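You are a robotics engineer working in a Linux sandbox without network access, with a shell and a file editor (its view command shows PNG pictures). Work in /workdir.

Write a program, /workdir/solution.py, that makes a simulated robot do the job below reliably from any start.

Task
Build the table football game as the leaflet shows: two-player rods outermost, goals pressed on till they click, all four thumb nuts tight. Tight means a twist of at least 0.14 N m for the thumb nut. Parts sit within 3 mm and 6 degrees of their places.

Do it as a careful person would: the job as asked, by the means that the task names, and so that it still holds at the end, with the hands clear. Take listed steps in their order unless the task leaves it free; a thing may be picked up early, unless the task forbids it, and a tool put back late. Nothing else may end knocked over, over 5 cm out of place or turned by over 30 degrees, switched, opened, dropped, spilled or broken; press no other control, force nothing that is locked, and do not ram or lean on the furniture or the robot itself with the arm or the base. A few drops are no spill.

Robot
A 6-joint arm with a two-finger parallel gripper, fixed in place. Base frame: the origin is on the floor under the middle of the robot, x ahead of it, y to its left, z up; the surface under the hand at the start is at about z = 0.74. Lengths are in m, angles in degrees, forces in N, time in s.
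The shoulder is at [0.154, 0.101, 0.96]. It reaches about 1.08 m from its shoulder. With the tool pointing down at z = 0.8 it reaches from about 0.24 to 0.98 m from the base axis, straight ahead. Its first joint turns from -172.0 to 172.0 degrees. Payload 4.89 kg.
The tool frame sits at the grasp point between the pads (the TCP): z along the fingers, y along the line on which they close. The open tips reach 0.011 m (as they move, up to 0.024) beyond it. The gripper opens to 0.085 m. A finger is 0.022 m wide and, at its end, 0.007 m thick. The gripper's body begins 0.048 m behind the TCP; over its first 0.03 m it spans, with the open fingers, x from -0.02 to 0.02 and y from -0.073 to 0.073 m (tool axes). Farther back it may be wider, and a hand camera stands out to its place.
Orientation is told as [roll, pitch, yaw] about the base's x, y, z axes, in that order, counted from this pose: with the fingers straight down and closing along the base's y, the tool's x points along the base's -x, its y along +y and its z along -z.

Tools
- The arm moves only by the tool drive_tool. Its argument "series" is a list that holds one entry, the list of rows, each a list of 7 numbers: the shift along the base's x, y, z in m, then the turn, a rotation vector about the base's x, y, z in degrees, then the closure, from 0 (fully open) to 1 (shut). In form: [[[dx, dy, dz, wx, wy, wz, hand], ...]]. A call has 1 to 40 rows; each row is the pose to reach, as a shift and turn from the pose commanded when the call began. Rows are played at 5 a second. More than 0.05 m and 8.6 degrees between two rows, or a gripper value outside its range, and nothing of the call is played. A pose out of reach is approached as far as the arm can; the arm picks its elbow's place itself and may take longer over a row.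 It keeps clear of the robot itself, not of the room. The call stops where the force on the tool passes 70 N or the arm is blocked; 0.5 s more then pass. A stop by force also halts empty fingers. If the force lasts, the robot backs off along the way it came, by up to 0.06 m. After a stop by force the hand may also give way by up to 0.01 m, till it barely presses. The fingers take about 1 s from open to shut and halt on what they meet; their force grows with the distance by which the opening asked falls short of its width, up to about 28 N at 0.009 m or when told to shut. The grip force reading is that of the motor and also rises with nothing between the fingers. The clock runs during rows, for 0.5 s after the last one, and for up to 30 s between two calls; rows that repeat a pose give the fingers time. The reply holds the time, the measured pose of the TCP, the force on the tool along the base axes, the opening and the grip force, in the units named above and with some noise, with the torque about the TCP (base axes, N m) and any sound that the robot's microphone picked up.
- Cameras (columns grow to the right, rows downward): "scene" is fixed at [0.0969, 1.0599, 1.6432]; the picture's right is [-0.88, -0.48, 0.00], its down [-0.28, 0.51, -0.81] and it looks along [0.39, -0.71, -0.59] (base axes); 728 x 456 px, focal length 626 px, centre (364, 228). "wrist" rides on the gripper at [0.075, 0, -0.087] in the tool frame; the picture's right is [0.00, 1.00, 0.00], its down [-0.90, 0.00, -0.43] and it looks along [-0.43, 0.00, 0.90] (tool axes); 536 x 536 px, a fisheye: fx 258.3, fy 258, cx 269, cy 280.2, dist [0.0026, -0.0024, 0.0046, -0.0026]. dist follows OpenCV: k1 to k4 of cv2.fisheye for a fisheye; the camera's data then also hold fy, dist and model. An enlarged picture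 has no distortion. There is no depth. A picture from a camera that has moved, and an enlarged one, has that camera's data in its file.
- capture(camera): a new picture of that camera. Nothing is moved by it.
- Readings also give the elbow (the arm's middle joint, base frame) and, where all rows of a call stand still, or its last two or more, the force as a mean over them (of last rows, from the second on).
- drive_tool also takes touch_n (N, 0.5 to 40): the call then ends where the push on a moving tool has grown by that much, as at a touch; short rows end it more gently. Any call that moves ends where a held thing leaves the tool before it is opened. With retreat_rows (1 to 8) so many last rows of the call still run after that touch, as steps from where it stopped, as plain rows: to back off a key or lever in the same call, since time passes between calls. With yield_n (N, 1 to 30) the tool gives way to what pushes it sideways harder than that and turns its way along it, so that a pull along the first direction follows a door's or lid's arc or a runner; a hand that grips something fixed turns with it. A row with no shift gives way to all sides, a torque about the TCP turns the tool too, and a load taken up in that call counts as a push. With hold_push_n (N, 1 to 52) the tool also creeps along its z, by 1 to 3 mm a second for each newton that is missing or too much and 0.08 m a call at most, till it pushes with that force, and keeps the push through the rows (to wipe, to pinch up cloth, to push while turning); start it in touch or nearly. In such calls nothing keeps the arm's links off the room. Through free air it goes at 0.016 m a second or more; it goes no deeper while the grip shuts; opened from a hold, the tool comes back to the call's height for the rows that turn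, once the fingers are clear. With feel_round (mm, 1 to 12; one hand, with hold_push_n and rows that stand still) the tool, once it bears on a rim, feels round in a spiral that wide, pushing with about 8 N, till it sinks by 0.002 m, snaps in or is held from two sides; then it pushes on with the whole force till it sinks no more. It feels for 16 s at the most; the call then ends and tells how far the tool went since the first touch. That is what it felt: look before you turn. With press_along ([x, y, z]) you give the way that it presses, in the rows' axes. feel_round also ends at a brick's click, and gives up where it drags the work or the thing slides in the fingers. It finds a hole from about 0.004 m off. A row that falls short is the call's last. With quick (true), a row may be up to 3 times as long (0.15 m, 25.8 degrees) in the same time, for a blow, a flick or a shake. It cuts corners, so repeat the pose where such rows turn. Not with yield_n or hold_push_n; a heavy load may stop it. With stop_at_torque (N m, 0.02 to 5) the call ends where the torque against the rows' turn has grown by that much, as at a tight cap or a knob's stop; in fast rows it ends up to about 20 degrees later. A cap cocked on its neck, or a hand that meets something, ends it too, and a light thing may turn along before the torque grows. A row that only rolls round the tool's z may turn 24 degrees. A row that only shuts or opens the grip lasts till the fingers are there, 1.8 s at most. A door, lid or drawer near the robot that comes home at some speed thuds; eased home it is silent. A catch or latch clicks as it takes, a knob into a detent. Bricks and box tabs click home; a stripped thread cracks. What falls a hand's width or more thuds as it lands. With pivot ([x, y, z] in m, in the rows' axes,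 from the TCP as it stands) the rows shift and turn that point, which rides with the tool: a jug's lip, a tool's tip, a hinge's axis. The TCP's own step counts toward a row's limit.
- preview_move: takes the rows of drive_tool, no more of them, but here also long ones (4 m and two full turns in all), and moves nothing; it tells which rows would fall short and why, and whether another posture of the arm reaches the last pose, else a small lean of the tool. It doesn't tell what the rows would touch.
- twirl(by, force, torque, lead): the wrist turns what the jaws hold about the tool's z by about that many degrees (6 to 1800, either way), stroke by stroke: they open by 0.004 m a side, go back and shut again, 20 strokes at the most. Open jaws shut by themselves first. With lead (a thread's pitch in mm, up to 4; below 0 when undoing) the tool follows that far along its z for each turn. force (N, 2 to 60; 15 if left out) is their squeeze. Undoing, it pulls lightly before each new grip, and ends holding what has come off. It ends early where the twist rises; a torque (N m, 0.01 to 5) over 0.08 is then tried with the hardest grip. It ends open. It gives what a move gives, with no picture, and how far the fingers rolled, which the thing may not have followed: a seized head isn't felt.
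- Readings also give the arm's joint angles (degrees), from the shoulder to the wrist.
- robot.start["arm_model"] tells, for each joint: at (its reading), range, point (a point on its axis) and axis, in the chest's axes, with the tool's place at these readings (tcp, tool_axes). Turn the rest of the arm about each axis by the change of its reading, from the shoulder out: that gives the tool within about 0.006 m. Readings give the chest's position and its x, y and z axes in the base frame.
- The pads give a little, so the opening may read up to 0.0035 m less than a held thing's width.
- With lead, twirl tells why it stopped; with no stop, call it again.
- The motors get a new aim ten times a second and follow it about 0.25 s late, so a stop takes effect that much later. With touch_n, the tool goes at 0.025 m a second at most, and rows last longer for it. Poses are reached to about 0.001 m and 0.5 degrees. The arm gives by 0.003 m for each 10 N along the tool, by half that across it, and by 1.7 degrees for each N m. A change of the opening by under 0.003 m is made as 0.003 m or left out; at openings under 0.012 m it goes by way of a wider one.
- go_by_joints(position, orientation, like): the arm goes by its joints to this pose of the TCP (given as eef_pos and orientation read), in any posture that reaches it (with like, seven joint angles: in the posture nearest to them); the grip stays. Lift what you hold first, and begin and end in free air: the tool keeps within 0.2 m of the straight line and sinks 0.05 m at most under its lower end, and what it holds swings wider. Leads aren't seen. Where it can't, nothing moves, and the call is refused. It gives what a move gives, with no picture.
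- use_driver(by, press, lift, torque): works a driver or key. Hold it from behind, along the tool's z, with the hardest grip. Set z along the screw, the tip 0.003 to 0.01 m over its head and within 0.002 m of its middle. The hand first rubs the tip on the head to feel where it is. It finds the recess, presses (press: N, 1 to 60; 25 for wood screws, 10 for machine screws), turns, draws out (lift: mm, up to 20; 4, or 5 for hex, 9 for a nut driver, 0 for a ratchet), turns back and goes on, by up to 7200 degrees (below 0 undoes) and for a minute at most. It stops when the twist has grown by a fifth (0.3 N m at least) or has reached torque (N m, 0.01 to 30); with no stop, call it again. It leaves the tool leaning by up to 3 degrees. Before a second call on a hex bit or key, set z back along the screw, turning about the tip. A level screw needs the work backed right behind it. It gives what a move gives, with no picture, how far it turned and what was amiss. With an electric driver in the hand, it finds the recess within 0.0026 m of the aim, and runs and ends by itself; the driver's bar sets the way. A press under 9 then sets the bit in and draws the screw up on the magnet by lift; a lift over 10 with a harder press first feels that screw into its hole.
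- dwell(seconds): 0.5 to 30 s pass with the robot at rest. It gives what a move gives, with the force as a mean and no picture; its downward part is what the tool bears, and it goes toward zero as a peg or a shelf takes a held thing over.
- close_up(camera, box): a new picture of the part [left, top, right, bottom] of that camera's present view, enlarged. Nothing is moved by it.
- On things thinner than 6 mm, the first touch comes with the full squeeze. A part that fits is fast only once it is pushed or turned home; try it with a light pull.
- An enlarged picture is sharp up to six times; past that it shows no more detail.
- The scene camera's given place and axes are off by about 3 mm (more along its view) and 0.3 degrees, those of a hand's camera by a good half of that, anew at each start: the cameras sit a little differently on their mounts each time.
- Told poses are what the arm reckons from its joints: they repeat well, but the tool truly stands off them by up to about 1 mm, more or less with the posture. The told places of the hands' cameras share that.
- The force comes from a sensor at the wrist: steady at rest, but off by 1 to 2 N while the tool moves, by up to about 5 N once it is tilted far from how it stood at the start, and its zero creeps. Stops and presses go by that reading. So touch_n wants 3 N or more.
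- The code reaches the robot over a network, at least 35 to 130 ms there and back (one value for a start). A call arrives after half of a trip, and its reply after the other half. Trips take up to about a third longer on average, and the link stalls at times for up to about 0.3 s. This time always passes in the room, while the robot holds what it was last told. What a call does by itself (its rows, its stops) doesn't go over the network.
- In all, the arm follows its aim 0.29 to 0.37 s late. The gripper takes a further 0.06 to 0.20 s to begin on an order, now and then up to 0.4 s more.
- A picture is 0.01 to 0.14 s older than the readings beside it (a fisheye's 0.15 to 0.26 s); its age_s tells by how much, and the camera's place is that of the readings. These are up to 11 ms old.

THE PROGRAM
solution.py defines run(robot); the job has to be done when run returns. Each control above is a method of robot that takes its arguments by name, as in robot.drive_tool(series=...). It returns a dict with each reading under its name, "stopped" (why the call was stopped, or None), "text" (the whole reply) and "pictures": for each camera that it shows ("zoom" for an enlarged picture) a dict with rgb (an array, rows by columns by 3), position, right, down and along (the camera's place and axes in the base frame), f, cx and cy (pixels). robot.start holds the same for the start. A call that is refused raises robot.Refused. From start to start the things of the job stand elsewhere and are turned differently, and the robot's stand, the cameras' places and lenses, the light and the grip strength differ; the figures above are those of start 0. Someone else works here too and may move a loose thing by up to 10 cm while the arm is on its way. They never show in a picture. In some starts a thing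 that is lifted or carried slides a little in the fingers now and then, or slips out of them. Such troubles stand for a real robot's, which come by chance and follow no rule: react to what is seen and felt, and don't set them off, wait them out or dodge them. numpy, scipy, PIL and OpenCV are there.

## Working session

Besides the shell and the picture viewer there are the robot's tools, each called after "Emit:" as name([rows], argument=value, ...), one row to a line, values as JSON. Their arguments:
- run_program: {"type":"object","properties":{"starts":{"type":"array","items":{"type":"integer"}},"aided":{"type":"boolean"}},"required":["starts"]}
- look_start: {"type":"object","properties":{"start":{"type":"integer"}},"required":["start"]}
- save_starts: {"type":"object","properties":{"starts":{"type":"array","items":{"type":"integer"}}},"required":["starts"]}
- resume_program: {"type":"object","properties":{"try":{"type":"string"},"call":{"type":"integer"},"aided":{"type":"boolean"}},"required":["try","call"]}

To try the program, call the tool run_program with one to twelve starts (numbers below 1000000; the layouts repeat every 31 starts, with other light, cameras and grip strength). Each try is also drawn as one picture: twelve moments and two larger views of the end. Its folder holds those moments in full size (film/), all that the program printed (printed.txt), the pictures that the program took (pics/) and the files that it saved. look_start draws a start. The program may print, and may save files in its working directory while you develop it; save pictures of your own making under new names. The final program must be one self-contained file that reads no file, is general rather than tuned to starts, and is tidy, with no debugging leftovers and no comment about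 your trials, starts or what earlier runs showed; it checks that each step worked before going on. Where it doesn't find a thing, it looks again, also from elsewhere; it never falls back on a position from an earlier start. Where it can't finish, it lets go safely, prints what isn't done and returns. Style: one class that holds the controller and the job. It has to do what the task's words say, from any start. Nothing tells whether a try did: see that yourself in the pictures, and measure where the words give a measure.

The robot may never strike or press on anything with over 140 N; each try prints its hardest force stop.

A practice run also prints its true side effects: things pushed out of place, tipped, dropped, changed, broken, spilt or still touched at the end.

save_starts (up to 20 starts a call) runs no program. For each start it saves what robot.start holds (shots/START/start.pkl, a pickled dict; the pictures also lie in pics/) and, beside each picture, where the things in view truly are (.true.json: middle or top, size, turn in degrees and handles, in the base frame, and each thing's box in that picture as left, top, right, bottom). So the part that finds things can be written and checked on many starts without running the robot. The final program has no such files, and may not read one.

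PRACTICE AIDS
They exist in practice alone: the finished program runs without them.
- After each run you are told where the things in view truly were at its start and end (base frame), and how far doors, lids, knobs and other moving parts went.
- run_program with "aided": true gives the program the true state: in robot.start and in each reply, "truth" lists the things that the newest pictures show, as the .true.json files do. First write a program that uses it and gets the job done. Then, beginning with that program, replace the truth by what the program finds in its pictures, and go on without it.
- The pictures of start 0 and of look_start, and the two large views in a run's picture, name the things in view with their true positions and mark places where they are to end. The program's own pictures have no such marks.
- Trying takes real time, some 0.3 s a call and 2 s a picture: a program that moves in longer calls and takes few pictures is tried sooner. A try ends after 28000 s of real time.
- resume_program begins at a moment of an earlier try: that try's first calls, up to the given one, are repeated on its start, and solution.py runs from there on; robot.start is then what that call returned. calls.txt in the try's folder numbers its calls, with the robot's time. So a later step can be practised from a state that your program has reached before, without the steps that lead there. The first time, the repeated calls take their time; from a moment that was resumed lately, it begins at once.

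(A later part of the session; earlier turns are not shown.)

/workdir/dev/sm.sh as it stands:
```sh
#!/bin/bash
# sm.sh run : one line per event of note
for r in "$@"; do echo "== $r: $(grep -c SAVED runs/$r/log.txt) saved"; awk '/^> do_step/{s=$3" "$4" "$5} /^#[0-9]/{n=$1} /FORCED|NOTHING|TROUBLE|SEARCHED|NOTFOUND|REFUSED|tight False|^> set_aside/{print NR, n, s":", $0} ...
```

Emit:
run_program(starts=[45,48,49,50,62,63,64,65,66,67,68,69])

```text
start 45: the program ran to its end; ended at 1532 s after 490 calls; force stops 0; side effects: none; picture: runs/025_start45/film.png
truly, at the start (base frame, m): end wall middle [0.687, -0.358, 0.768], turned 90.0 degrees; side wall middle [0.73, -0.491, 0.773], turned 15.0 degrees; top rail middle [0.757, -0.598, 0.769], turned 15.0 degrees; red score bar middle [0.435, 0.272, 0.753], turned 74.0 degrees; small white ball middle [0.418, 0.325, 0.75], turned -138.0 degrees; end wall middle [0.663, -0.407, 0.768], turned -92.0 degrees; side wall middle [0.744, -0.545, 0.773], turned 15.0 degrees; top rail middle [0.771, -0.65, 0.769], turned 15.0 degrees; blue score bar middle [0.58, 0.397, 0.753], turned 106.0 degrees; small white ball middle [0.803, 0.315, 0.75], turned 60.0 degrees; red two-player rod middle [0.65, 0.198, 0.78], turned -86.0 degrees; blue three-player rod middle [0.556, 0.5, 0.768], turned 92.0 degrees; red three-player rod middle [0.468, -0.107, 0.768], turned 19.0 degrees; blue two-player rod middle [0.647, 0.248, 0.78], turned -86.0 degrees; red goal middle [0.82, 0.548, 0.757], turned 121.0 degrees; blue goal middle [0.696, 0.417, 0.757], turned -145.0 degrees
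truly, at the end (base frame, m): end wall middle [0.663, -0.255, 0.788], turned 90.0 degrees; side wall middle [0.575, -0.11, 0.785], turned 90.0 degrees; top rail middle [0.751, -0.11, 0.815], turned 90.0 degrees; red score bar middle [0.663, 0.035, 0.823], turned -90.0 degrees; small white ball middle [0.751, -0.11, 0.828], turned -49.0 degrees; end wall middle [0.663, 0.035, 0.788], turned -90.0 degrees; side wall middle [0.751, -0.11, 0.785], turned -90.0 degrees; top rail middle [0.575, -0.11, 0.815], turned 90.0 degrees; blue score bar middle [0.663, -0.255, 0.823], turned -90.0 degrees; small white ball middle [0.575, -0.11, 0.828], turned 13.0 degrees; red two-player rod middle [0.637, -0.014, 0.793], turned -90.0 degrees; blue three-player rod middle [0.689, -0.078, 0.793], turned 90.0 degrees; red three-player rod middle [0.638, -0.141, 0.793], turned -90.0 degrees; blue two-player rod middle [0.689, -0.206, 0.793], turned 90.0 degrees; red goal middle [0.663, 0.064, 0.777], turned -90.0 degrees; thumb nut middle [0.575, 0.035, 0.826], turned -147.0 degrees
Not done: []

start 48: the program ran to its end; ended at 1546 s after 485 calls; force stops 0; side effects: none; picture: runs/025_start48/film.png
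truly, at the start (base frame, m): end wall middle [0.6, -0.309, 0.768], turned 93.0 degrees; side wall middle [0.558, -0.438, 0.773], turned -2.0 degrees; top rail middle [0.555, -0.548, 0.769], turned -2.0 degrees; red score bar middle [0.695, 0.521, 0.753], turned -179.0 degrees; small white ball middle [0.617, 0.562, 0.75], turned -10.0 degrees; end wall middle [0.637, -0.359, 0.768], turned -90.0 degrees; side wall middle [0.556, -0.494, 0.773], turned -2.0 degrees; top rail middle [0.553, -0.602, 0.769], turned -2.0 degrees; blue score bar middle [0.403, 0.537, 0.753], turned 97.0 degrees; small white ball middle [0.735, 0.567, 0.75], turned -68.0 degrees; red two-player rod middle [0.643, 0.237, 0.78], turned -90.0 degrees; blue three-player rod middle [0.643, 0.337, 0.78], turned -90.0 degrees; red three-player rod middle [0.818, 0.177, 0.768], turned -2.0 degrees; blue two-player rod middle [0.643, 0.287, 0.78], turned -90.0 degrees; red goal middle [0.416, 0.281, 0.757], turned -100.0 degrees; blue goal middle [0.67, 0.436, 0.757], turned -94.0 degrees
truly, at the end (base frame, m): end wall middle [0.663, -0.205, 0.788], turned 90.0 degrees; side wall middle [0.575, -0.06, 0.785], turned 90.0 degrees; top rail middle [0.751, -0.06, 0.815], turned 90.0 degrees; red score bar middle [0.663, 0.084, 0.823], turned -90.0 degrees; small white ball middle [0.575, -0.061, 0.828], turned -54.0 degrees; end wall middle [0.662, 0.084, 0.788], turned -90.0 degrees; side wall middle [0.751, -0.061, 0.785], turned -90.0 degrees; top rail middle [0.575, -0.061, 0.815], turned 90.0 degrees; blue score bar middle [0.663, -0.205, 0.823], turned -90.0 degrees; small white ball middle [0.751, -0.06, 0.828], turned 23.0 degrees; red two-player rod middle [0.637, 0.035, 0.793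], turned -90.0 degrees; blue three-player rod middle [0.689, -0.029, 0.793], turned 90.0 degrees; red three-player rod middle [0.638, -0.093, 0.793], turned -90.0 degrees; blue two-player rod middle [0.689, -0.156, 0.793], turned 90.0 degrees; red goal middle [0.663, 0.113, 0.777], turned -90.0 degrees; blue goal middle [0.663, -0.234, 0.777], turned -90.0 degrees
Not done: []

start 49: the program ran to its end; ended at 1727 s after 567 calls; force stops 0; side effects: none; picture: runs/025_start49/film.png
truly, at the start (base frame, m): end wall middle [1.043, -0.272, 0.768], turned -9.0 degrees; side wall middle [0.667, -0.499, 0.773], turned -1.0 degrees; top rail middle [0.666, -0.609, 0.769], turned -1.0 degrees; red score bar middle [0.541, 0.528, 0.753], turned -77.0 degrees; small white ball middle [0.686, 0.479, 0.75], turned 59.0 degrees; end wall middle [0.727, -0.398, 0.768], turned 91.0 degrees; side wall middle [0.667, -0.555, 0.773], turned -1.0 degrees; top rail middle [0.666, -0.663, 0.769], turned -1.0 degrees; blue score bar middle [0.684, 0.395, 0.753], turned -136.0 degrees; small white ball middle [0.797, 0.556, 0.75], turned 158.0 degrees; red two-player rod middle [0.783, 0.213, 0.78], turned -90.0 degrees; blue three-player rod middle [0.784, 0.313, 0.78], turned -90.0 degrees; red three-player rod middle [0.783, 0.163, 0.78], turned -90.0 degrees; blue two-player rod middle [0.784, 0.263, 0.78], turned -90.0 degrees; red goal middle [0.597, 0.326, 0.757], turned 179.0 degrees; blue goal middle [0.792, 0.425, 0.757], turned -104.0 degrees
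truly, at the end (base frame, m): end wall middle [0.763, -0.255, 0.788], turned 90.0 degrees; side wall middle [0.851, -0.11, 0.785], turned -90.0 degrees; top rail middle [0.851, -0.111, 0.815], turned 90.0 degrees; red score bar middle [0.763, 0.035, 0.823], turned -90.0 degrees; small white ball middle [0.851, -0.111, 0.828], turned 16.0 degrees; end wall middle [0.762, 0.035, 0.788], turned -90.0 degrees; side wall middle [0.675, -0.11, 0.785], turned 90.0 degrees; top rail middle [0.675, -0.11, 0.815], turned 90.0 degrees; blue score bar middle [0.763, -0.255, 0.823], turned -90.0 degrees; small white ball middle [0.675, -0.11, 0.828], turned 113.0 degrees; red two-player rod middle [0.738, -0.015, 0.793], turned -90.0 degrees; blue three-player rod middle [0.789, -0.078, 0.793], turned 90.0 degrees; red three-player rod middle [0.738, -0.142, 0.793], turned -90.0 degrees; blue two-player rod middle [0.789, -0.206, 0.793], turned 90.0 degrees; red goal middle [0.763, 0.063, 0.777], turned -90.0 degrees; blue goal middle [0.763, -0.284, 0.777], turned -90.0 degrees
red goal: it has left the fingers
thumb nut: it is no longer between the fingers
Not done: []

start 50: the program ran to its end; ended at 1724 s after 545 calls; force stops 0; side effects: none; picture: runs/025_start50/film.png
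truly, at the start (base frame, m): end wall middle [0.676, -0.374, 0.768], turned 99.0 degrees; side wall middle [0.619, -0.467, 0.773], turned 9.0 degrees; top rail middle [0.637, -0.575, 0.769], turned 9.0 degrees; red score bar middle [0.65, 0.479, 0.753], turned 70.0 degrees; small white ball middle [0.391, 0.342, 0.75], turned 101.0 degrees; end wall middle [0.97, -0.37, 0.768], turned 15.0 degrees; side wall middle [0.628, -0.522, 0.773], turned 9.0 degrees; top rail middle [0.645, -0.629, 0.769], turned 9.0 degrees; blue score bar middle [0.579, 0.499, 0.753], turned 6.0 degrees; small white ball middle [0.76, 0.551, 0.75], turned 168.0 degrees; red two-player rod middle [0.622, 0.204, 0.78], turned -100.0 degrees; blue three-player rod middle [0.639, 0.302, 0.78], turned -100.0 degrees; red three-player rod middle [0.516, -0.158, 0.768], turned -9.0 degrees; blue two-player rod middle [0.63, 0.253, 0.78], turned -100.0 degrees; red goal middle [0.55, 0.388, 0.757], turned 84.0 degrees; blue goal middle [0.681, 0.402, 0.757], turned -115.0 degrees
truly, at the end (base frame, m): end wall middle [0.663, 0.035, 0.788], turned -90.0 degrees; side wall middle [0.575, -0.11, 0.785], turned 90.0 degrees; top rail middle [0.751, -0.11, 0.815], turned 90.0 degrees; red score bar middle [0.663, 0.035, 0.823], turned -90.0 degrees; small white ball middle [0.576, -0.111, 0.828], turned 56.0 degrees; end wall middle [0.663, -0.255, 0.788], turned 90.0 degrees; side wall middle [0.751, -0.11, 0.785], turned -90.0 degrees; top rail middle [0.576, -0.111, 0.815], turned 90.0 degrees; blue score bar middle [0.663, -0.256, 0.823], turned -90.0 degrees; small white ball middle [0.751, -0.11, 0.828], turned 83.0 degrees; red two-player rod middle [0.638, -0.014, 0.793], turned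 -90.0 degrees; blue three-player rod middle [0.689, -0.078, 0.793], turned 90.0 degrees; red three-player rod middle [0.639, -0.142, 0.793], turned -90.0 degrees; blue two-player rod middle [0.689, -0.206, 0.793], turned 90.0 degrees; red goal middle [0.663, 0.063, 0.777], turned -90.0 degrees; blue goal middle [0.663, -0.284, 0.777], turned -90.0 degrees
thumb nut: it is no longer between the fingers
thumb nut: it has left the fingers
thumb nut: it has left the fingers
blue score bar: it has slid in the fingers
Not done: []

start 62: the program ran to its end; ended at 1896 s after 623 calls; force stops 0; side effects: none; picture: runs/025_start62/film.png
truly, at the start (base frame, m): end wall middle [0.977, -0.25, 0.768], turned 8.0 degrees; side wall middle [0.644, -0.556, 0.773], turned -13.0 degrees; top rail middle [0.62, -0.663, 0.769], turned -13.0 degrees; red score bar middle [0.654, 0.386, 0.753], turned 87.0 degrees; small white ball middle [0.81, 0.277, 0.75], turned 122.0 degrees; end wall middle [0.49, -0.129, 0.768], turned 156.0 degrees; side wall middle [0.632, -0.61, 0.773], turned -13.0 degrees; top rail middle [0.608, -0.716, 0.769], turned -13.0 degrees; blue score bar middle [0.487, 0.428, 0.753], turned -164.0 degrees; small white ball middle [0.785, 0.382, 0.762], turned -95.0 degrees; red two-player rod middle [0.626, 0.142, 0.78], turned -86.0 degrees; blue three-player rod middle [0.62, 0.242, 0.78], turned -86.0 degrees; red three-player rod middle [0.629, 0.092, 0.78], turned -86.0 degrees; blue two-player rod middle [0.667, 0.443, 0.771], turned -92.0 degrees; red goal middle [0.359, 0.271, 0.757], turned 43.0 degrees; blue goal middle [0.669, 0.311, 0.757], turned -88.0 degrees
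truly, at the end (base frame, m): end wall middle [0.663, -0.305, 0.788], turned 90.0 degrees; side wall middle [0.75, -0.16, 0.785], turned -90.0 degrees; top rail middle [0.751, -0.16, 0.815], turned 90.0 degrees; red score bar middle [0.662, -0.015, 0.823], turned -90.0 degrees; small white ball middle [0.575, -0.16, 0.828], turned 122.0 degrees; end wall middle [0.662, -0.015, 0.788], turned -90.0 degrees; side wall middle [0.575, -0.16, 0.785], turned 90.0 degrees; top rail middle [0.575, -0.16, 0.815], turned 90.0 degrees; blue score bar middle [0.663, -0.305, 0.823], turned -90.0 degrees; small white ball middle [0.751, -0.16, 0.828], turned 3.0 degrees; red two-player rod middle [0.638, -0.064, 0.793], turned -90.0 degrees; blue three-player rod middle [0.688, -0.128, 0.793], turned 90.0 degrees; red three-player rod middle [0.637, -0.192, 0.793], turned -90.0 degrees; blue two-player rod middle [0.689, -0.256, 0.793], turned 90.0 degrees; red goal middle [0.663, 0.013, 0.777], turned -90.0 degrees; blue goal middle [0.663, -0.334, 0.777], turned -90.0 degrees
end wall: it has left the fingers
end wall: it does not go in
end wall: it has slid in the fingers
thumb nut: it has left the fingers
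thumb nut: it has left the fingers
red score bar: it has left the fingers
red score bar: it has left the fingers
Not done: []

start 63: the program ran to its end; ended at 1615 s after 515 calls; force stops 0; side effects: none; picture: runs/025_start63/film.png
truly, at the start (base frame, m): end wall middle [0.719, -0.3, 0.768], turned 79.0 degrees; side wall middle [0.675, -0.466, 0.773], turned -4.0 degrees; top rail middle [0.667, -0.575, 0.769], turned -4.0 degrees; red score bar middle [0.491, 0.333, 0.753], turned -65.0 degrees; small white ball middle [0.85, 0.387, 0.75], turned 70.0 degrees; end wall middle [0.783, -0.367, 0.768], turned -87.0 degrees; side wall middle [0.671, -0.521, 0.773], turned -4.0 degrees; top rail middle [0.663, -0.629, 0.769], turned -4.0 degrees; blue score bar middle [0.503, 0.431, 0.753], turned -16.0 degrees; small white ball middle [0.743, 0.563, 0.75], turned -177.0 degrees; red two-player rod middle [0.697, 0.25, 0.78], turned -90.0 degrees; blue three-player rod middle [0.697, 0.35, 0.78], turned -90.0 degrees; red three-player rod middle [0.578, 0.179, 0.768], turned -99.0 degrees; blue two-player rod middle [0.697, 0.3, 0.78], turned -90.0 degrees; red goal middle [0.737, 0.465, 0.757], turned 147.0 degrees; blue goal middle [0.618, 0.457, 0.757], turned 163.0 degrees
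truly, at the end (base frame, m): end wall middle [0.713, -0.205, 0.788], turned 90.0 degrees; side wall middle [0.801, -0.06, 0.785], turned -90.0 degrees; top rail middle [0.801, -0.06, 0.815], turned 90.0 degrees; red score bar middle [0.714, 0.085, 0.823], turned -90.0 degrees; small white ball middle [0.626, -0.06, 0.828], turned -20.0 degrees; end wall middle [0.713, 0.085, 0.788], turned -90.0 degrees; side wall middle [0.626, -0.06, 0.785], turned 90.0 degrees; top rail middle [0.626, -0.06, 0.815], turned 90.0 degrees; blue score bar middle [0.713, -0.205, 0.823], turned -90.0 degrees; small white ball middle [0.801, -0.06, 0.828], turned 93.0 degrees; red two-player rod middle [0.688, 0.036, 0.793], turned -90.0 degrees; blue three-player rod middle [0.739, -0.028, 0.793], turned 90.0 degrees; red three-player rod middle [0.687, -0.092, 0.793], turned -90.0 degrees; blue two-player rod middle [0.74, -0.156, 0.793], turned 90.0 degrees; red goal middle [0.713, 0.114, 0.777], turned -90.0 degrees; blue goal middle [0.713, -0.233, 0.777], turned -90.0 degrees
thumb nut: it is no longer between the fingers
Not done: []

start 64: the program ran to its end; ended at 2524 s after 1066 calls; force stops 0; side effects: none; picture: runs/025_start64/film.png
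truly, at the start (base frame, m): end wall middle [0.581, -0.163, 0.768], turned 16.0 degrees; side wall middle [0.655, -0.469, 0.773], turned -2.0 degrees; top rail middle [0.651, -0.578, 0.769], turned -2.0 degrees; red score bar middle [0.798, 0.452, 0.753], turned 28.0 degrees; small white ball middle [0.584, 0.424, 0.75], turned 115.0 degrees; end wall middle [0.717, -0.36, 0.768], turned -97.0 degrees; side wall middle [0.653, -0.524, 0.773], turned -2.0 degrees; top rail middle [0.65, -0.632, 0.769], turned -2.0 degrees; blue score bar middle [0.703, 0.457, 0.753], turned -145.0 degrees; small white ball middle [0.818, 0.454, 0.75], turned -37.0 degrees; red two-player rod middle [0.747, 0.2, 0.78], turned -90.0 degrees; blue three-player rod middle [0.747, 0.3, 0.78], turned -90.0 degrees; red three-player rod middle [0.747, 0.15, 0.78], turned -90.0 degrees; blue two-player rod middle [0.915, 0.369, 0.771], turned 0.0 degrees; red goal middle [0.534, 0.266, 0.757], turned 66.0 degrees; blue goal middle [0.75, 0.365, 0.757], turned -87.0 degrees
truly, at the end (base frame, m): end wall middle [0.762, 0.035, 0.788], turned -90.0 degrees; side wall middle [0.85, -0.111, 0.785], turned -90.0 degrees; top rail middle [0.85, -0.111, 0.815], turned -90.0 degrees; red score bar middle [0.798, 0.452, 0.753], turned 28.0 degrees; small white ball middle [0.584, 0.424, 0.75], turned 115.0 degrees; end wall middle [0.762, -0.256, 0.788], turned 90.0 degrees; side wall middle [0.674, -0.11, 0.785], turned 90.0 degrees; top rail middle [0.674, -0.111, 0.815], turned 89.0 degrees; blue score bar middle [0.703, 0.457, 0.753], turned -145.0 degrees; small white ball middle [0.818, 0.454, 0.75], turned -37.0 degrees; red two-player rod middle [0.736, -0.015, 0.793], turned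 -90.0 degrees; blue three-player rod middle [0.787, -0.079, 0.793], turned 90.0 degrees; red three-player rod middle [0.736, -0.143, 0.793], turned -90.0 degrees; blue two-player rod middle [0.788, -0.207, 0.793], turned 90.0 degrees; red goal middle [0.762, 0.063, 0.777], turned -90.0 degrees; blue goal middle [0.761, -0.284, 0.777], turned -90.0 degrees
thumb nut: the fingers met something
thumb nut: there is no way to hold it
thumb nut: there is no way to hold it
thumb nut: there is no way to hold it
thumb nut: the fingers met something
thumb nut: there is no way to hold it
thumb nut: there is no way to hold it
thumb nut: there is no way to hold it
thumb nut: there is no way to hold it
thumb nut: there is no way to hold it
thumb nut: the fingers met something
thumb nut: the fingers met something
thumb nut: it is not seen clearly
thumb nut: there is no way to hold it
thumb nut: there is no way to hold it
thumb nut: it is not seen clearly
thumb nut: there is no way to hold it
thumb nut: giving up
Not done: ['thumb nut', 'red score bar', 'blue score bar', 'ball', 'ball']

start 65: the program ran to its end; ended at 1611 s after 504 calls; force stops 0; side effects: none; picture: runs/025_start65/film.png
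truly, at the start (base frame, m): end wall middle [0.608, -0.463, 0.768], turned 72.0 degrees; side wall middle [0.606, -0.567, 0.773], turned -6.0 degrees; top rail middle [0.594, -0.676, 0.769], turned -6.0 degrees; red score bar middle [0.456, 0.247, 0.753], turned 110.0 degrees; small white ball middle [0.675, 0.374, 0.75], turned -142.0 degrees; end wall middle [0.896, -0.536, 0.768], turned 29.0 degrees; side wall middle [0.6, -0.623, 0.773], turned -6.0 degrees; top rail middle [0.589, -0.73, 0.769], turned -6.0 degrees; blue score bar middle [0.523, 0.437, 0.753], turned -126.0 degrees; small white ball middle [0.566, 0.291, 0.75], turned -103.0 degrees; red two-player rod middle [0.622, 0.093, 0.78], turned -91.0 degrees; blue three-player rod middle [0.624, 0.193, 0.78], turned -91.0 degrees; red three-player rod middle [0.621, 0.043, 0.78], turned -91.0 degrees; blue two-player rod middle [0.623, 0.143, 0.78], turned -91.0 degrees; red goal middle [0.328, 0.289, 0.757], turned 70.0 degrees; blue goal middle [0.654, 0.269, 0.757], turned -87.0 degrees
truly, at the end (base frame, m): end wall middle [0.662, -0.066, 0.788], turned -90.0 degrees; side wall middle [0.75, -0.211, 0.785], turned 90.0 degrees; top rail middle [0.751, -0.211, 0.815], turned 90.0 degrees; red score bar middle [0.662, -0.066, 0.823], turned -90.0 degrees; end wall middle [0.662, -0.356, 0.788], turned 90.0 degrees; side wall middle [0.574, -0.211, 0.785], turned 90.0 degrees; top rail middle [0.575, -0.211, 0.815], turned 90.0 degrees; blue score bar middle [0.662, -0.355, 0.823], turned -90.0 degrees; small white ball middle [0.575, -0.211, 0.828], turned -149.0 degrees; red two-player rod middle [0.637, -0.115, 0.793], turned -90.0 degrees; blue three-player rod middle [0.688, -0.179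, 0.793], turned 90.0 degrees; red three-player rod middle [0.638, -0.243, 0.793], turned -90.0 degrees; blue two-player rod middle [0.688, -0.306, 0.793], turned 90.0 degrees; red goal middle [0.662, -0.037, 0.777], turned -90.0 degrees; blue goal middle [0.662, -0.384, 0.777], turned -90.0 degrees; thumb nut middle [0.75, -0.065, 0.826], turned 39.0 degrees
Not done: []

start 66: the program ran to its end; ended at 1519 s after 500 calls; force stops 0; side effects: none; picture: runs/025_start66/film.png
truly, at the start (base frame, m): end wall middle [0.573, -0.196, 0.768], turned 91.0 degrees; side wall middle [0.604, -0.34, 0.773], turned 0.0 degrees; top rail middle [0.605, -0.45, 0.769], turned 0.0 degrees; red score bar middle [0.585, 0.541, 0.753], turned -60.0 degrees; small white ball middle [0.611, 0.683, 0.75], turned -99.0 degrees; end wall middle [0.689, -0.264, 0.768], turned -89.0 degrees; side wall middle [0.605, -0.396, 0.773], turned 0.0 degrees; top rail middle [0.605, -0.504, 0.769], turned 0.0 degrees; blue score bar middle [0.467, 0.599, 0.753], turned -119.0 degrees; small white ball middle [0.719, 0.545, 0.75], turned -144.0 degrees; red two-player rod middle [0.674, 0.35, 0.78], turned -86.0 degrees; blue three-player rod middle [0.666, 0.449, 0.78], turned -86.0 degrees; red three-player rod middle [0.677, 0.3, 0.78], turned -86.0 degrees; blue two-player rod middle [0.67, 0.399, 0.78], turned -86.0 degrees; red goal middle [0.436, 0.466, 0.757], turned -148.0 degrees; blue goal middle [0.507, 0.688, 0.757], turned 70.0 degrees
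truly, at the end (base frame, m): end wall middle [0.664, -0.104, 0.788], turned 90.0 degrees; side wall middle [0.752, 0.04, 0.785], turned -90.0 degrees; top rail middle [0.752, 0.04, 0.815], turned 90.0 degrees; red score bar middle [0.665, 0.185, 0.823], turned -90.0 degrees; small white ball middle [0.752, 0.04, 0.828], turned 171.0 degrees; end wall middle [0.665, 0.185, 0.788], turned -90.0 degrees; side wall middle [0.577, 0.041, 0.785], turned 90.0 degrees; top rail middle [0.576, 0.041, 0.815], turned 90.0 degrees; blue score bar middle [0.663, -0.105, 0.823], turned -90.0 degrees; small white ball middle [0.576, 0.041, 0.828], turned 171.0 degrees; red two-player rod middle [0.639, 0.136, 0.793], turned -90.0 degrees; blue three-player rod middle [0.691, 0.072, 0.793], turned 89.0 degrees; red three-player rod middle [0.639, 0.009, 0.793], turned -90.0 degrees; blue two-player rod middle [0.69, -0.056, 0.793], turned 90.0 degrees; red goal middle [0.664, 0.214, 0.777], turned -90.0 degrees; blue goal middle [0.663, -0.133, 0.777], turned -90.0 degrees
side wall: it has slid in the fingers
thumb nut: it has left the fingers
Not done: []

start 67: the program ran to its end; ended at 1648 s after 534 calls; force stops 0; side effects: none; picture: runs/025_start67/film.png
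truly, at the start (base frame, m): end wall middle [0.886, -0.356, 0.768], turned -20.0 degrees; side wall middle [0.588, -0.465, 0.773], turned -4.0 degrees; top rail middle [0.581, -0.575, 0.769], turned -4.0 degrees; red score bar middle [0.715, 0.438, 0.753], turned -9.0 degrees; small white ball middle [0.704, 0.555, 0.75], turned 92.0 degrees; end wall middle [0.427, -0.233, 0.768], turned -167.0 degrees; side wall middle [0.584, -0.521, 0.773], turned -4.0 degrees; top rail middle [0.577, -0.629, 0.769], turned -4.0 degrees; blue score bar middle [0.391, 0.299, 0.753], turned -4.0 degrees; small white ball middle [0.771, 0.542, 0.75], turned 120.0 degrees; red two-player rod middle [0.656, 0.244, 0.78], turned -93.0 degrees; blue three-player rod middle [0.661, 0.344, 0.78], turned -93.0 degrees; red three-player rod middle [0.461, 0.028, 0.768], turned -16.0 degrees; blue two-player rod middle [0.659, 0.294, 0.78], turned -93.0 degrees; red goal middle [0.586, 0.414, 0.757], turned -88.0 degrees; blue goal middle [0.435, 0.451, 0.757], turned -145.0 degrees
truly, at the end (base frame, m): end wall middle [0.661, 0.085, 0.788], turned -90.0 degrees; side wall middle [0.574, -0.06, 0.785], turned 90.0 degrees; top rail middle [0.751, -0.06, 0.815], turned 90.0 degrees; red score bar middle [0.662, 0.085, 0.823], turned -90.0 degrees; small white ball middle [0.574, -0.06, 0.828], turned 47.0 degrees; end wall middle [0.662, -0.205, 0.788], turned 90.0 degrees; side wall middle [0.75, -0.06, 0.785], turned 90.0 degrees; top rail middle [0.574, -0.06, 0.815], turned 90.0 degrees; blue score bar middle [0.662, -0.205, 0.823], turned -90.0 degrees; small white ball middle [0.751, -0.06, 0.828], turned 25.0 degrees; red two-player rod middle [0.637, 0.036, 0.793],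 turned -90.0 degrees; blue three-player rod middle [0.688, -0.028, 0.793], turned 90.0 degrees; red three-player rod middle [0.636, -0.092, 0.793], turned -90.0 degrees; blue two-player rod middle [0.688, -0.156, 0.793], turned 90.0 degrees; red goal middle [0.662, 0.113, 0.777], turned -90.0 degrees; blue goal middle [0.662, -0.234, 0.777], turned -90.0 degrees
blue goal: it has slid in the fingers
blue three-player rod: it has left the fingers
thumb nut: it has left the fingers
Not done: []

start 68: the program ran to its end; ended at 1814 s after 612 calls; force stops 0; side effects: none; picture: runs/025_start68/film.png
truly, at the start (base frame, m): end wall middle [0.555, -0.294, 0.768], turned 89.0 degrees; side wall middle [0.595, -0.428, 0.773], turned 0.0 degrees; top rail middle [0.595, -0.538, 0.769], turned 0.0 degrees; red score bar middle [0.678, 0.522, 0.753], turned 176.0 degrees; small white ball middle [0.799, 0.435, 0.762], turned 17.0 degrees; end wall middle [0.733, -0.338, 0.768], turned -88.0 degrees; side wall middle [0.595, -0.484, 0.773], turned 0.0 degrees; top rail middle [0.595, -0.592, 0.769], turned 0.0 degrees; blue score bar middle [0.459, 0.517, 0.753], turned -86.0 degrees; small white ball middle [0.802, 0.124, 0.75], turned -126.0 degrees; red two-player rod middle [0.601, 0.446, 0.771], turned 93.0 degrees; blue three-player rod middle [0.669, 0.364, 0.78], turned -91.0 degrees; red three-player rod middle [0.489, 0.025, 0.768], turned 8.0 degrees; blue two-player rod middle [0.668, 0.314, 0.78], turned -91.0 degrees; red goal middle [0.473, 0.582, 0.757], turned -111.0 degrees; blue goal middle [0.831, 0.616, 0.757], turned 122.0 degrees
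truly, at the end (base frame, m): end wall middle [0.662, -0.205, 0.788], turned 90.0 degrees; side wall middle [0.749, -0.059, 0.785], turned -90.0 degrees; top rail middle [0.749, -0.06, 0.815], turned 90.0 degrees; red score bar middle [0.664, 0.053, 0.767], turned 87.0 degrees; end wall middle [0.661, 0.086, 0.788], turned -90.0 degrees; side wall middle [0.574, -0.06, 0.785], turned 90.0 degrees; top rail middle [0.574, -0.061, 0.815], turned 90.0 degrees; blue score bar middle [0.459, 0.517, 0.753], turned -86.0 degrees; red two-player rod middle [0.636, 0.035, 0.793], turned -90.0 degrees; blue three-player rod middle [0.688, -0.027, 0.793], turned 90.0 degrees; red three-player rod middle [0.636, -0.092, 0.793], turned -90.0 degrees; blue two-player rod middle [0.688, -0.156, 0.793], turned 90.0 degrees; red goal middle [0.661, 0.114, 0.777], turned -90.0 degrees; blue goal middle [0.662, -0.233, 0.777], turned -90.0 degrees; thumb nut middle [0.75, -0.205, 0.826], turned 149.0 degrees; thumb nut middle [0.573, 0.085, 0.826], turned -19.0 degrees
side wall: it has slid in the fingers
side wall: it has slid in the fingers
blue goal: it is the other way round
thumb nut: it has left the fingers
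red score bar: it has slid in the fingers
red score bar: it has slid in the fingers
red score bar: the board is not where it was
red score bar: the red score bar is not to be seen
the red score bar is not to be seen
Not done: ['red score bar', 'blue score bar', 'ball', 'ball']

start 69: the program ran to its end; ended at 2018 s after 628 calls; force stops 0; side effects: none; picture: runs/025_start69/film.png
truly, at the start (base frame, m): end wall middle [0.96, -0.263, 0.768], turned 173.0 degrees; side wall middle [0.671, -0.609, 0.773], turned -10.0 degrees; top rail middle [0.651, -0.717, 0.769], turned -10.0 degrees; red score bar middle [0.558, 0.311, 0.753], turned 12.0 degrees; small white ball middle [0.719, 0.375, 0.75], turned -145.0 degrees; end wall middle [0.724, -0.523, 0.768], turned -81.0 degrees; side wall middle [0.661, -0.664, 0.773], turned -10.0 degrees; top rail middle [0.642, -0.77, 0.769], turned -10.0 degrees; blue score bar middle [0.417, 0.19, 0.753], turned -173.0 degrees; small white ball middle [0.762, 0.316, 0.762], turned 38.0 degrees; red two-player rod middle [0.656, 0.089, 0.78], turned -84.0 degrees; blue three-player rod middle [0.646, 0.189, 0.78], turned -84.0 degrees; red three-player rod middle [0.662, 0.039, 0.78], turned -84.0 degrees; blue two-player rod middle [0.651, 0.139, 0.78], turned -84.0 degrees; red goal middle [0.453, 0.378, 0.757], turned 165.0 degrees; blue goal middle [0.674, 0.275, 0.757], turned -104.0 degrees
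truly, at the end (base frame, m): end wall middle [0.664, -0.355, 0.788], turned 90.0 degrees; side wall middle [0.575, -0.21, 0.785], turned 90.0 degrees; top rail middle [0.752, -0.21, 0.815], turned 90.0 degrees; red score bar middle [0.663, -0.065, 0.823], turned -90.0 degrees; small white ball middle [0.576, -0.211, 0.828], turned 170.0 degrees; end wall middle [0.662, -0.064, 0.788], turned -90.0 degrees; side wall middle [0.751, -0.21, 0.785], turned -90.0 degrees; top rail middle [0.576, -0.211, 0.815], turned 90.0 degrees; blue score bar middle [0.664, -0.355, 0.823], turned -90.0 degrees; small white ball middle [0.752, -0.21, 0.828], turned 129.0 degrees; red two-player rod middle [0.638, -0.114, 0.793], turned -91.0 degrees; blue three-player rod middle [0.688, -0.178, 0.793], turned 90.0 degrees; red three-player rod middle [0.638, -0.242, 0.793], turned -90.0 degrees; blue two-player rod middle [0.689, -0.306, 0.793], turned 90.0 degrees; red goal middle [0.663, -0.037, 0.777], turned -90.0 degrees; thumb nut middle [0.751, -0.355, 0.826], turned 162.0 degrees
end wall: it has left the fingers
blue score bar: it has left the fingers
Not done: []
```

```bash
cd /workdir && dev/sm.sh 025_start64 025_start68 025_start62; cat dev/ln.sh
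```

```text
== 025_start64: 16 saved
181 #90 end wall : > set_aside
723 #366 thumb nut : TROUBLE the fingers met something
738 #375 thumb nut : SEARCHED (802.9 706.3 738.3 | 20.25 35.84 57.51) share 0.72 n 287 thumb nut v68 cpu 5
754 #381 thumb nut : > set_aside 
816 #416 thumb nut : NOTFOUND (802.9 706.3 738.3 | 40.49 0.00 115.28) share 0.72 n 287
830 #424 thumb nut : SEARCHED (700.5 673.3 765.6 | 95.16 -12.67 -174.01) share 0.53 n 286 thumb nut v78 cpu 4
835 #426 thumb nut : NOTFOUND (700.5 673.3 765.6 | 95.03 0.00 -172.87) share 0.53 n 286
849 #434 thumb nut : SEARCHED (806.5 708.1 738.5 | -22.49 33.94 -9.37) share 0.78 n 287 thumb nut v83 cpu 5
854 #436 thumb nut : NOTFOUND (806.5 708.1 738.5 | 39.96 0.00 117.18) share 0.78 n 287
868 #444 thumb nut : SEARCHED (807.9 724.7 729.7 | 5.55 36.91 23.21) share 0.69 n 286 thumb nut v88 cpu 5
888 #454 thumb nut : NOTHING [0.701 0.685 0.75 ] thumb nut v93 cpu 4
898 #460 thumb nut : SEARCHED (816.5 716.9 738.0 | 145.60 31.59 -0.82) share 0.66 n 287 thumb nut v96 cpu 5
899 #460 thumb nut : TROUBLE there is no way to hold it
923 #471 thumb nut : SEARCHED (697.2 681.1 766.2 | 92.46 -28.41 30.65) share 0.51 n 287 thumb nut v101 cpu 5
924 #471 thumb nut : TROUBLE there is no way to hold it
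933 #474 thumb nut : NOTFOUND (697.2 681.1 766.2 | 92.16 0.00 31.82) share 0.51 n 287
947 #482 thumb nut : SEARCHED (887.3 827.6 741.3 | -31.20 -0.37 -27.97) share 0.74 n 293 thumb nut v106 cpu 4
952 #484 thumb nut : NOTFOUND (887.3 827.6 741.3 | 31.20 0.00 152.63) share 0.74 n 293
966 #492 thumb nut : SEARCHED (690.1 675.0 766.7 | 115.40 80.36 139.35) share 0.53 n 286 thumb nut v111 cpu 5
971 #494 thumb nut : NOTFOUND (690.1 675.0 766.7 | 94.12 0.00 114.26) share 0.53 n 286
985 #502 thumb nut : SEARCHED (916.6 746.5 749.1 | 104.10 -29.72 16.56) share 0.63 n 286 thumb nut v116 cpu 4
1005 #512 thumb nut : SEARCHED (699.8 736.2 759.1 | 8.70 18.06 -25.61) share 0.51 n 237 thumb nut v121 cpu 4
1006 #512 thumb nut : TROUBLE there is no way to hold it
1023 #518 thumb nut : TROUBLE the fingers met something
1038 #527 thumb nut : SEARCHED (696.0 679.8 766.5 | 101.12 -28.77 70.15) share 0.50 n 286 thumb nut v127 cpu 5
1047 #530 thumb nut : NOTFOUND (696.0 679.8 766.5 | 99.73 0.00 75.55) share 0.50 n 286
1061 #538 thumb nut : SEARCHED (804.1 703.6 738.3 | -22.45 36.81 -4.70) share 0.66 n 287 thumb nut v132 cpu 4
1066 #540 thumb nut : NOTFOUND (804.1 703.6 738.3 | 42.27 0.00 119.89) share 0.66 n 287
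1080 #548 thumb nut : NOTHING [0.702 0.688 0.75 ] thumb nut v137 cpu 5
1090 #554 thumb nut : NOTHING [0.704 0.691 0.746] thumb nut v140 cpu 5
1100 #560 thumb nut : SEARCHED (692.0 677.2 767.3 | 96.71 0.03 97.74) share 0.51 n 285 thumb nut v143 cpu 4
1105 #562 thumb nut : NOTFOUND (692.0 677.2 767.3 | 96.71 0.00 97.74) share 0.51 n 285
1119 #570 thumb nut : SEARCHED (814.6 708.9 745.1 | 138.17 19.61 -21.15) share 0.63 n 269 thumb nut v148 cpu 4
1139 #580 thumb nut : SEARCHED (700.1 685.9 764.4 | 85.18 16.82 5.41) share 0.50 n 286 thumb nut v153 cpu 5
1140 #580 thumb nut : TROUBLE there is no way to hold it
1149 #583 thumb nut : NOTFOUND (700.1 685.9 764.4 | 85.39 0.00 6.81) share 0.50 n 286
1163 #591 thumb nut : NOTHING [0.709 0.685 0.75 ] thumb nut v158 cpu 5
1173 #597 thumb nut : NOTHING [0.711 0.687 0.746] thumb nut v161 cpu 5
1183 #603 thumb nut : SEARCHED (897.6 845.3 727.5 | -32.75 5.03 -19.63) share 0.81 n 274 thumb nut v164 cpu 5
1188 #605 thumb nut : NOTFOUND (897.6 845.3 727.5 | 33.09 0.00 152.61) share 0.81 n 274
1202 #613 thumb nut : NOTHING [0.852 0.685 0.75 ] thumb nut v169 cpu 5
1212 #619 thumb nut : SEARCHED (889.1 845.7 730.2 | -33.78 5.91 -11.44) share 0.84 n 286 thumb nut v172 cpu 4
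1232 #629 thumb nut : NOTHING [0.856 0.684 0.75 ] thumb nut v177 cpu 4
1242 #635 thumb nut : NOTHING [0.855 0.683 0.75 ] thumb nut v180 cpu 5
1255 #643 thumb nut : SEARCHED (701.5 673.9 765.4 | 93.45 -45.64 -175.99) share 0.51 n 287 thumb nut v184 cpu 4
1256 #643 thumb nut : TROUBLE there is no way to hold it
1265 #646 thumb nut : NOTFOUND (701.5 673.9 765.4 | 92.41 0.00 -173.52) share 0.51 n 287
1279 #654 thumb nut : NOTHING [0.71 0.685 0.75 ] thumb nut v189 cpu 5
1289 #660 thumb nut : NOTHING [0.713 0.688 0.746] thumb nut v192 cpu 4
1302 #668 thumb nut : SEARCHED (696.8 681.4 769.3 | 95.98 -23.63 49.41) share 0.50 n 287 thumb nut v196 cpu 4
1307 #670 thumb nut : NOTFOUND (696.8 681.4 769.3 | 95.48 0.00 51.81) share 0.50 n 287
1321 #678 thumb nut : SEARCHED (805.0 723.7 731.4 | -16.85 36.69 -12.49) share 0.69 n 287 thumb nut v201 cpu 4
1341 #688 thumb nut : SEARCHED (806.3 703.6 736.6 | -0.31 40.50 29.12) share 0.74 n 287 thumb nut v206 cpu 5
1342 #688 thumb nut : TROUBLE there is no way to hold it
1351 #691 thumb nut : NOTFOUND (806.3 703.6 736.6 | 40.50 0.00 119.60) share 0.74 n 287
1365 #699 thumb nut : NOTHING [0.705 0.689 0.75 ] thumb nut v211 cpu 4
1375 #705 thumb nut : SEARCHED (809.5 710.8 730.7 | 43.55 -15.90 131.74) share 0.75 n 286 thumb nut v214 cpu 5
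1395 #715 thumb nut : SEARCHED (804.4 729.9 730.1 | 16.91 39.86 36.87) share 0.67 n 288 thumb nut v219 cpu 4
1396 #715 thumb nut : TROUBLE there is no way to hold it
1420 #726 thumb nut : NOTHING [0.703 0.684 0.75 ] thumb nut v224 cpu 5
1430 #732 thumb nut : NOTHING [0.702 0.687 0.746] thumb nut v227 cpu 4
1440 #738 thumb nut : NOTHING [0.856 0.683 0.75 ] thumb nut v230 cpu 5
1453 #746 thumb nut : SEARCHED (701.7 677.6 762.7 | -6.05 -11.33 -0.01) share 0.53 n 281 thumb nut v234 cpu 5
1454 #746 thumb nut : TROUBLE there is no way to hold it
1471 #752 thumb nut : TROUBLE the fingers met something
1486 #761 thumb nut : SEARCHED (805.8 726.1 730.3 | -12.84 37.47 -6.02) share 0.68 n 287 thumb nut v240 cpu 5
1495 #764 thumb nut : NOTFOUND (805.8 726.1 730.3 | 39.30 0.00 104.51) share 0.68 n 287
1509 #772 thumb nut : NOTHING [0.702 0.686 0.75 ] thumb nut v245 cpu 5
1519 #778 thumb nut : SEARCHED (907.9 772.5 749.8 | 89.97 -0.00 122.16) share 0.59 n 285 thumb nut v248 cpu 4
1524 #780 thumb nut : NOTFOUND (907.9 772.5 749.8 | 89.97 -0.00 122.16) share 0.59 n 285
1538 #788 thumb nut : NOTHING [0.859 0.685 0.75 ] thumb nut v253 cpu 4
1548 #794 thumb nut : NOTHING [0.857 0.685 0.75 ] thumb nut v256 cpu 4
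1558 #800 thumb nut : SEARCHED (888.7 817.8 739.8 | -0.02 0.04 0.00) share 0.63 n 289 thumb nut v259 cpu 4
1563 #802 thumb nut : NOTFOUND (888.7 817.8 739.8 | 0.00 0.00 -90.07) share 0.63 n 289
1577 #810 thumb nut : NOTHING [0.859 0.685 0.75 ] thumb nut v264 cpu 4
1587 #816 thumb nut : SEARCHED (699.7 680.8 761.3 | 12.22 6.51 -2.97) share 0.50 n 282 thumb nut v267 cpu 5
1600 #821 thumb nut : TROUBLE the fingers met something
1615 #830 thumb nut : NOTHING [0.709 0.685 0.75 ] thumb nut v273 cpu 4
1625 #836 thumb nut : SEARCHED (804.6 698.0 743.7 | -2.03 50.00 26.18) share 0.65 n 288 thumb nut v276 cpu 5
1634 #839 thumb nut : NOTFOUND (804.6 698.0 743.7 | 50.03 -0.00 118.83) share 0.65 n 288
1648 #847 thumb nut : SEARCHED (794.2 722.7 739.7 | -0.00 0.00 2.50) share 0.60 n 285 thumb nut v281 cpu 4
1653 #849 thumb nut : NOTFOUND (794.2 722.7 739.7 | 0.00 0.00 -90.07) share 0.60 n 285
1667 #857 thumb nut : NOTHING [0.706 0.686 0.75 ] thumb nut v286 cpu 5
1677 #863 thumb nut : NOTHING [0.706 0.689 0.746] thumb nut v289 cpu 5
1687 #869 thumb nut : SEARCHED (700.6 679.1 764.8 | 24.77 -11.98 51.11) share 0.51 n 277 thumb nut v292 cpu 5
1692 #871 thumb nut : NOTFOUND (700.6 679.1 764.8 | 27.35 0.00 26.89) share 0.51 n 277
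1706 #879 thumb nut : NOTHING [0.709 0.686 0.75 ] thumb nut v297 cpu 5
1716 #885 thumb nut : NOTHING [0.711 0.688 0.746] thumb nut v300 cpu 5
1726 #891 thumb nut : NOTHING [0.854 0.684 0.75 ] thumb nut v303 cpu 5
1739 #899 thumb nut : SEARCHED (702.9 676.5 765.5 | -1.19 -10.13 -17.92) share 0.52 n 282 thumb nut v307 cpu 4
1760 #907 thumb nut : TROUBLE it is not seen clearly
1774 #912 thumb nut : NOTFOUND (706.0 692.2 739.8 | 0.00 0.00 -90.07) share 0.60 n 94
1788 #920 thumb nut : NOTHING [0.708 0.687 0.75 ] thumb nut v317 cpu 5
1798 #926 thumb nut : NOTHING [0.708 0.687 0.746] thumb nut v320 cpu 5
1808 #932 thumb nut : SEARCHED (840.2 632.2 730.9 | -33.78 34.00 28.61) share 0.64 n 288 thumb nut v323 cpu 2
1828 #942 thumb nut : NOTHING [0.697 0.69 0.75 ] thumb nut v328 cpu 4
1838 #948 thumb nut : NOTHING [0.697 0.69 0.746] thumb nut v331 cpu 5
1851 #956 thumb nut : SEARCHED (700.1 679.4 762.8 | 13.63 24.25 -20.54) share 0.51 n 282 thumb nut v335 cpu 5
1852 #956 thumb nut : TROUBLE there is no way to hold it
1861 #959 thumb nut : NOTFOUND (700.1 679.4 762.8 | 27.62 0.00 38.92) share 0.51 n 282
1875 #967 thumb nut : NOTHING [0.709 0.685 0.75 ] thumb nut v340 cpu 4
1885 #973 thumb nut : SEARCHED (879.7 779.0 765.5 | 117.95 21.53 105.75) share 0.67 n 285 thumb nut v343 cpu 5
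1890 #975 thumb nut : NOTFOUND (890.5 779.9 760.2 | 64.15 0.00 -85.28) share 0.64 n 95
1904 #983 thumb nut : SEARCHED (803.2 705.7 736.9 | 37.33 -19.65 141.64) share 0.63 n 265 thumb nut v348 cpu 4
1909 #985 thumb nut : NOTFOUND (803.2 705.7 736.9 | 41.51 0.00 117.85) share 0.63 n 265
1923 #993 thumb nut : SEARCHED (808.2 724.3 728.9 | -14.05 36.00 -9.47) share 0.66 n 287 thumb nut v353 cpu 5
1943 #1003 thumb nut : NOTHING [0.704 0.686 0.75 ] thumb nut v358 cpu 4
1953 #1009 thumb nut : NOTHING [0.704 0.686 0.746] thumb nut v361 cpu 5
1963 #1015 thumb nut : NOTHING [0.858 0.684 0.75 ] thumb nut v364 cpu 5
1973 #1021 thumb nut : SEARCHED (699.3 679.6 762.3 | 12.38 1.64 15.67) share 0.53 n 282 thumb nut v367 cpu 4
1974 #1021 thumb nut : TROUBLE there is no way to hold it
2014 #1036 thumb nut : TROUBLE it is not seen clearly
2028 #1041 thumb nut : NOTFOUND (705.8 692.3 739.8 | 0.00 0.00 -90.07) share 0.56 n 95
2042 #1049 thumb nut : SEARCHED (812.9 724.7 722.8 | -20.34 39.42 11.21) share 0.65 n 288 thumb nut v380 cpu 4
2062 #1059 thumb nut : NOTHING [0.704 0.685 0.75 ] thumb nut v385 cpu 4
2072 #1065 thumb nut : SEARCHED (926.1 765.9 740.0 | -0.03 0.07 0.00) share 0.62 n 287 thumb nut v388 cpu 5
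2073 #1065 thumb nut : TROUBLE there is no way to hold it
== 025_start68: 17 saved
188 #92 side wall : TROUBLE it has slid in the fingers
256 #128 side wall : TROUBLE it has slid in the fingers
361 #182 blue goal : > set_aside 
384 #193 blue goal : TROUBLE it is the other way round
836 #427 thumb nut : > set_aside 
838 #428 thumb nut : TROUBLE it has left the fingers
854 #437 thumb nut : SEARCHED (851.1 -449.9 749.3 | 89.96 -0.00 28.90) share 0.75 n 287 thumb nut v77 cpu 1
868 #442 thumb nut : > set_aside 
887 #451 thumb nut : > set_aside 
960 #491 red score bar: TROUBLE it has slid in the fingers
969 #494 red score bar: TROUBLE it has slid in the fingers
1010 #514 red score bar: TROUBLE the board is not where it was
1019 #517 red score bar: NOTFOUND (663.0 86.2 814.0 | -0.45 -0.25 90.11) share 0.23 n 422
1047 #535 red score bar: NOTHING [0.721 0.09 0.753] red score bar v102 cpu 4
1078 #555 red score bar: NOTHING [0.615 0.084 0.753] red score bar v112 cpu 5
1097 #567 red score bar: TROUBLE the red score bar is not to be seen
1118 #579 red score bar: NOTHING [0.72 0.09 0.753] red score bar v123 cpu 6
1149 #599 red score bar: NOTHING [0.607 0.092 0.748] red score bar v133 cpu 4
== 025_start62: 21 saved
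73 #24 end wall : TROUBLE it has left the fingers
89 #33 end wall : SEARCHED (490.6 -130.0 740.0 | 0.03 -0.22 155.96) share 0.77 n 1241 end wall v15 cpu 10
157 #70 end wall : > set_aside 
215 #107 end wall : TROUBLE it does not go in
223 #110 end wall : TROUBLE it has slid in the fingers
282 #144 end wall : > set_aside
284 #145 end wall : TROUBLE it has left the fingers
300 #154 end wall : SEARCHED (679.2 -417.4 739.5 | -0.06 0.01 0.01) share 0.80 n 282 thumb nut v33 cpu 2
848 #434 thumb nut : TROUBLE it has left the fingers
864 #443 thumb nut : SEARCHED (742.3 -386.5 749.6 | 90.07 0.00 172.10) share 0.80 n 285 thumb nut v83 cpu 3
928 #477 thumb nut : > set_aside 
947 #486 thumb nut : > set_aside 
1023 #530 red score bar: TROUBLE it has left the fingers
1039 #539 red score bar: SEARCHED (658.4 140.3 748.1 | -0.49 1.00 159.35) share 0.70 n 327 red score bar v99 cpu 10
1053 #544 red score bar: > set_aside 
1055 #545 red score bar: TROUBLE it has left the fingers
1071 #554 red score bar: SEARCHED (675.2 176.2 748.2 | -0.51 1.21 162.40) share 0.77 n 318 red score bar v105 cpu 9
1085 #559 red score bar: > set_aside 
#!/bin/bash
# ln.sh run from to [width]: compact log between line numbers
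sed -n "$2,$3p" /workdir/runs/$1/log.txt | grep -v -E "capture|^> (measure_|locate|let_go|pick|fit_in|check|sits|lower)" | sed "s/, / /g; s/'//g; s/ drive / /; s/{quick: True}/q/; s/  */ /g; s/{touch_n: \([0-9]*\)}/t\1/; s/ g4[0-9]//; s/ g0//; s/STOP stopped in row/STOP/; s/: the force on.*//; s/ t[0-9]*\.[0-9] / /" | cut -c1-${4:-170}
```

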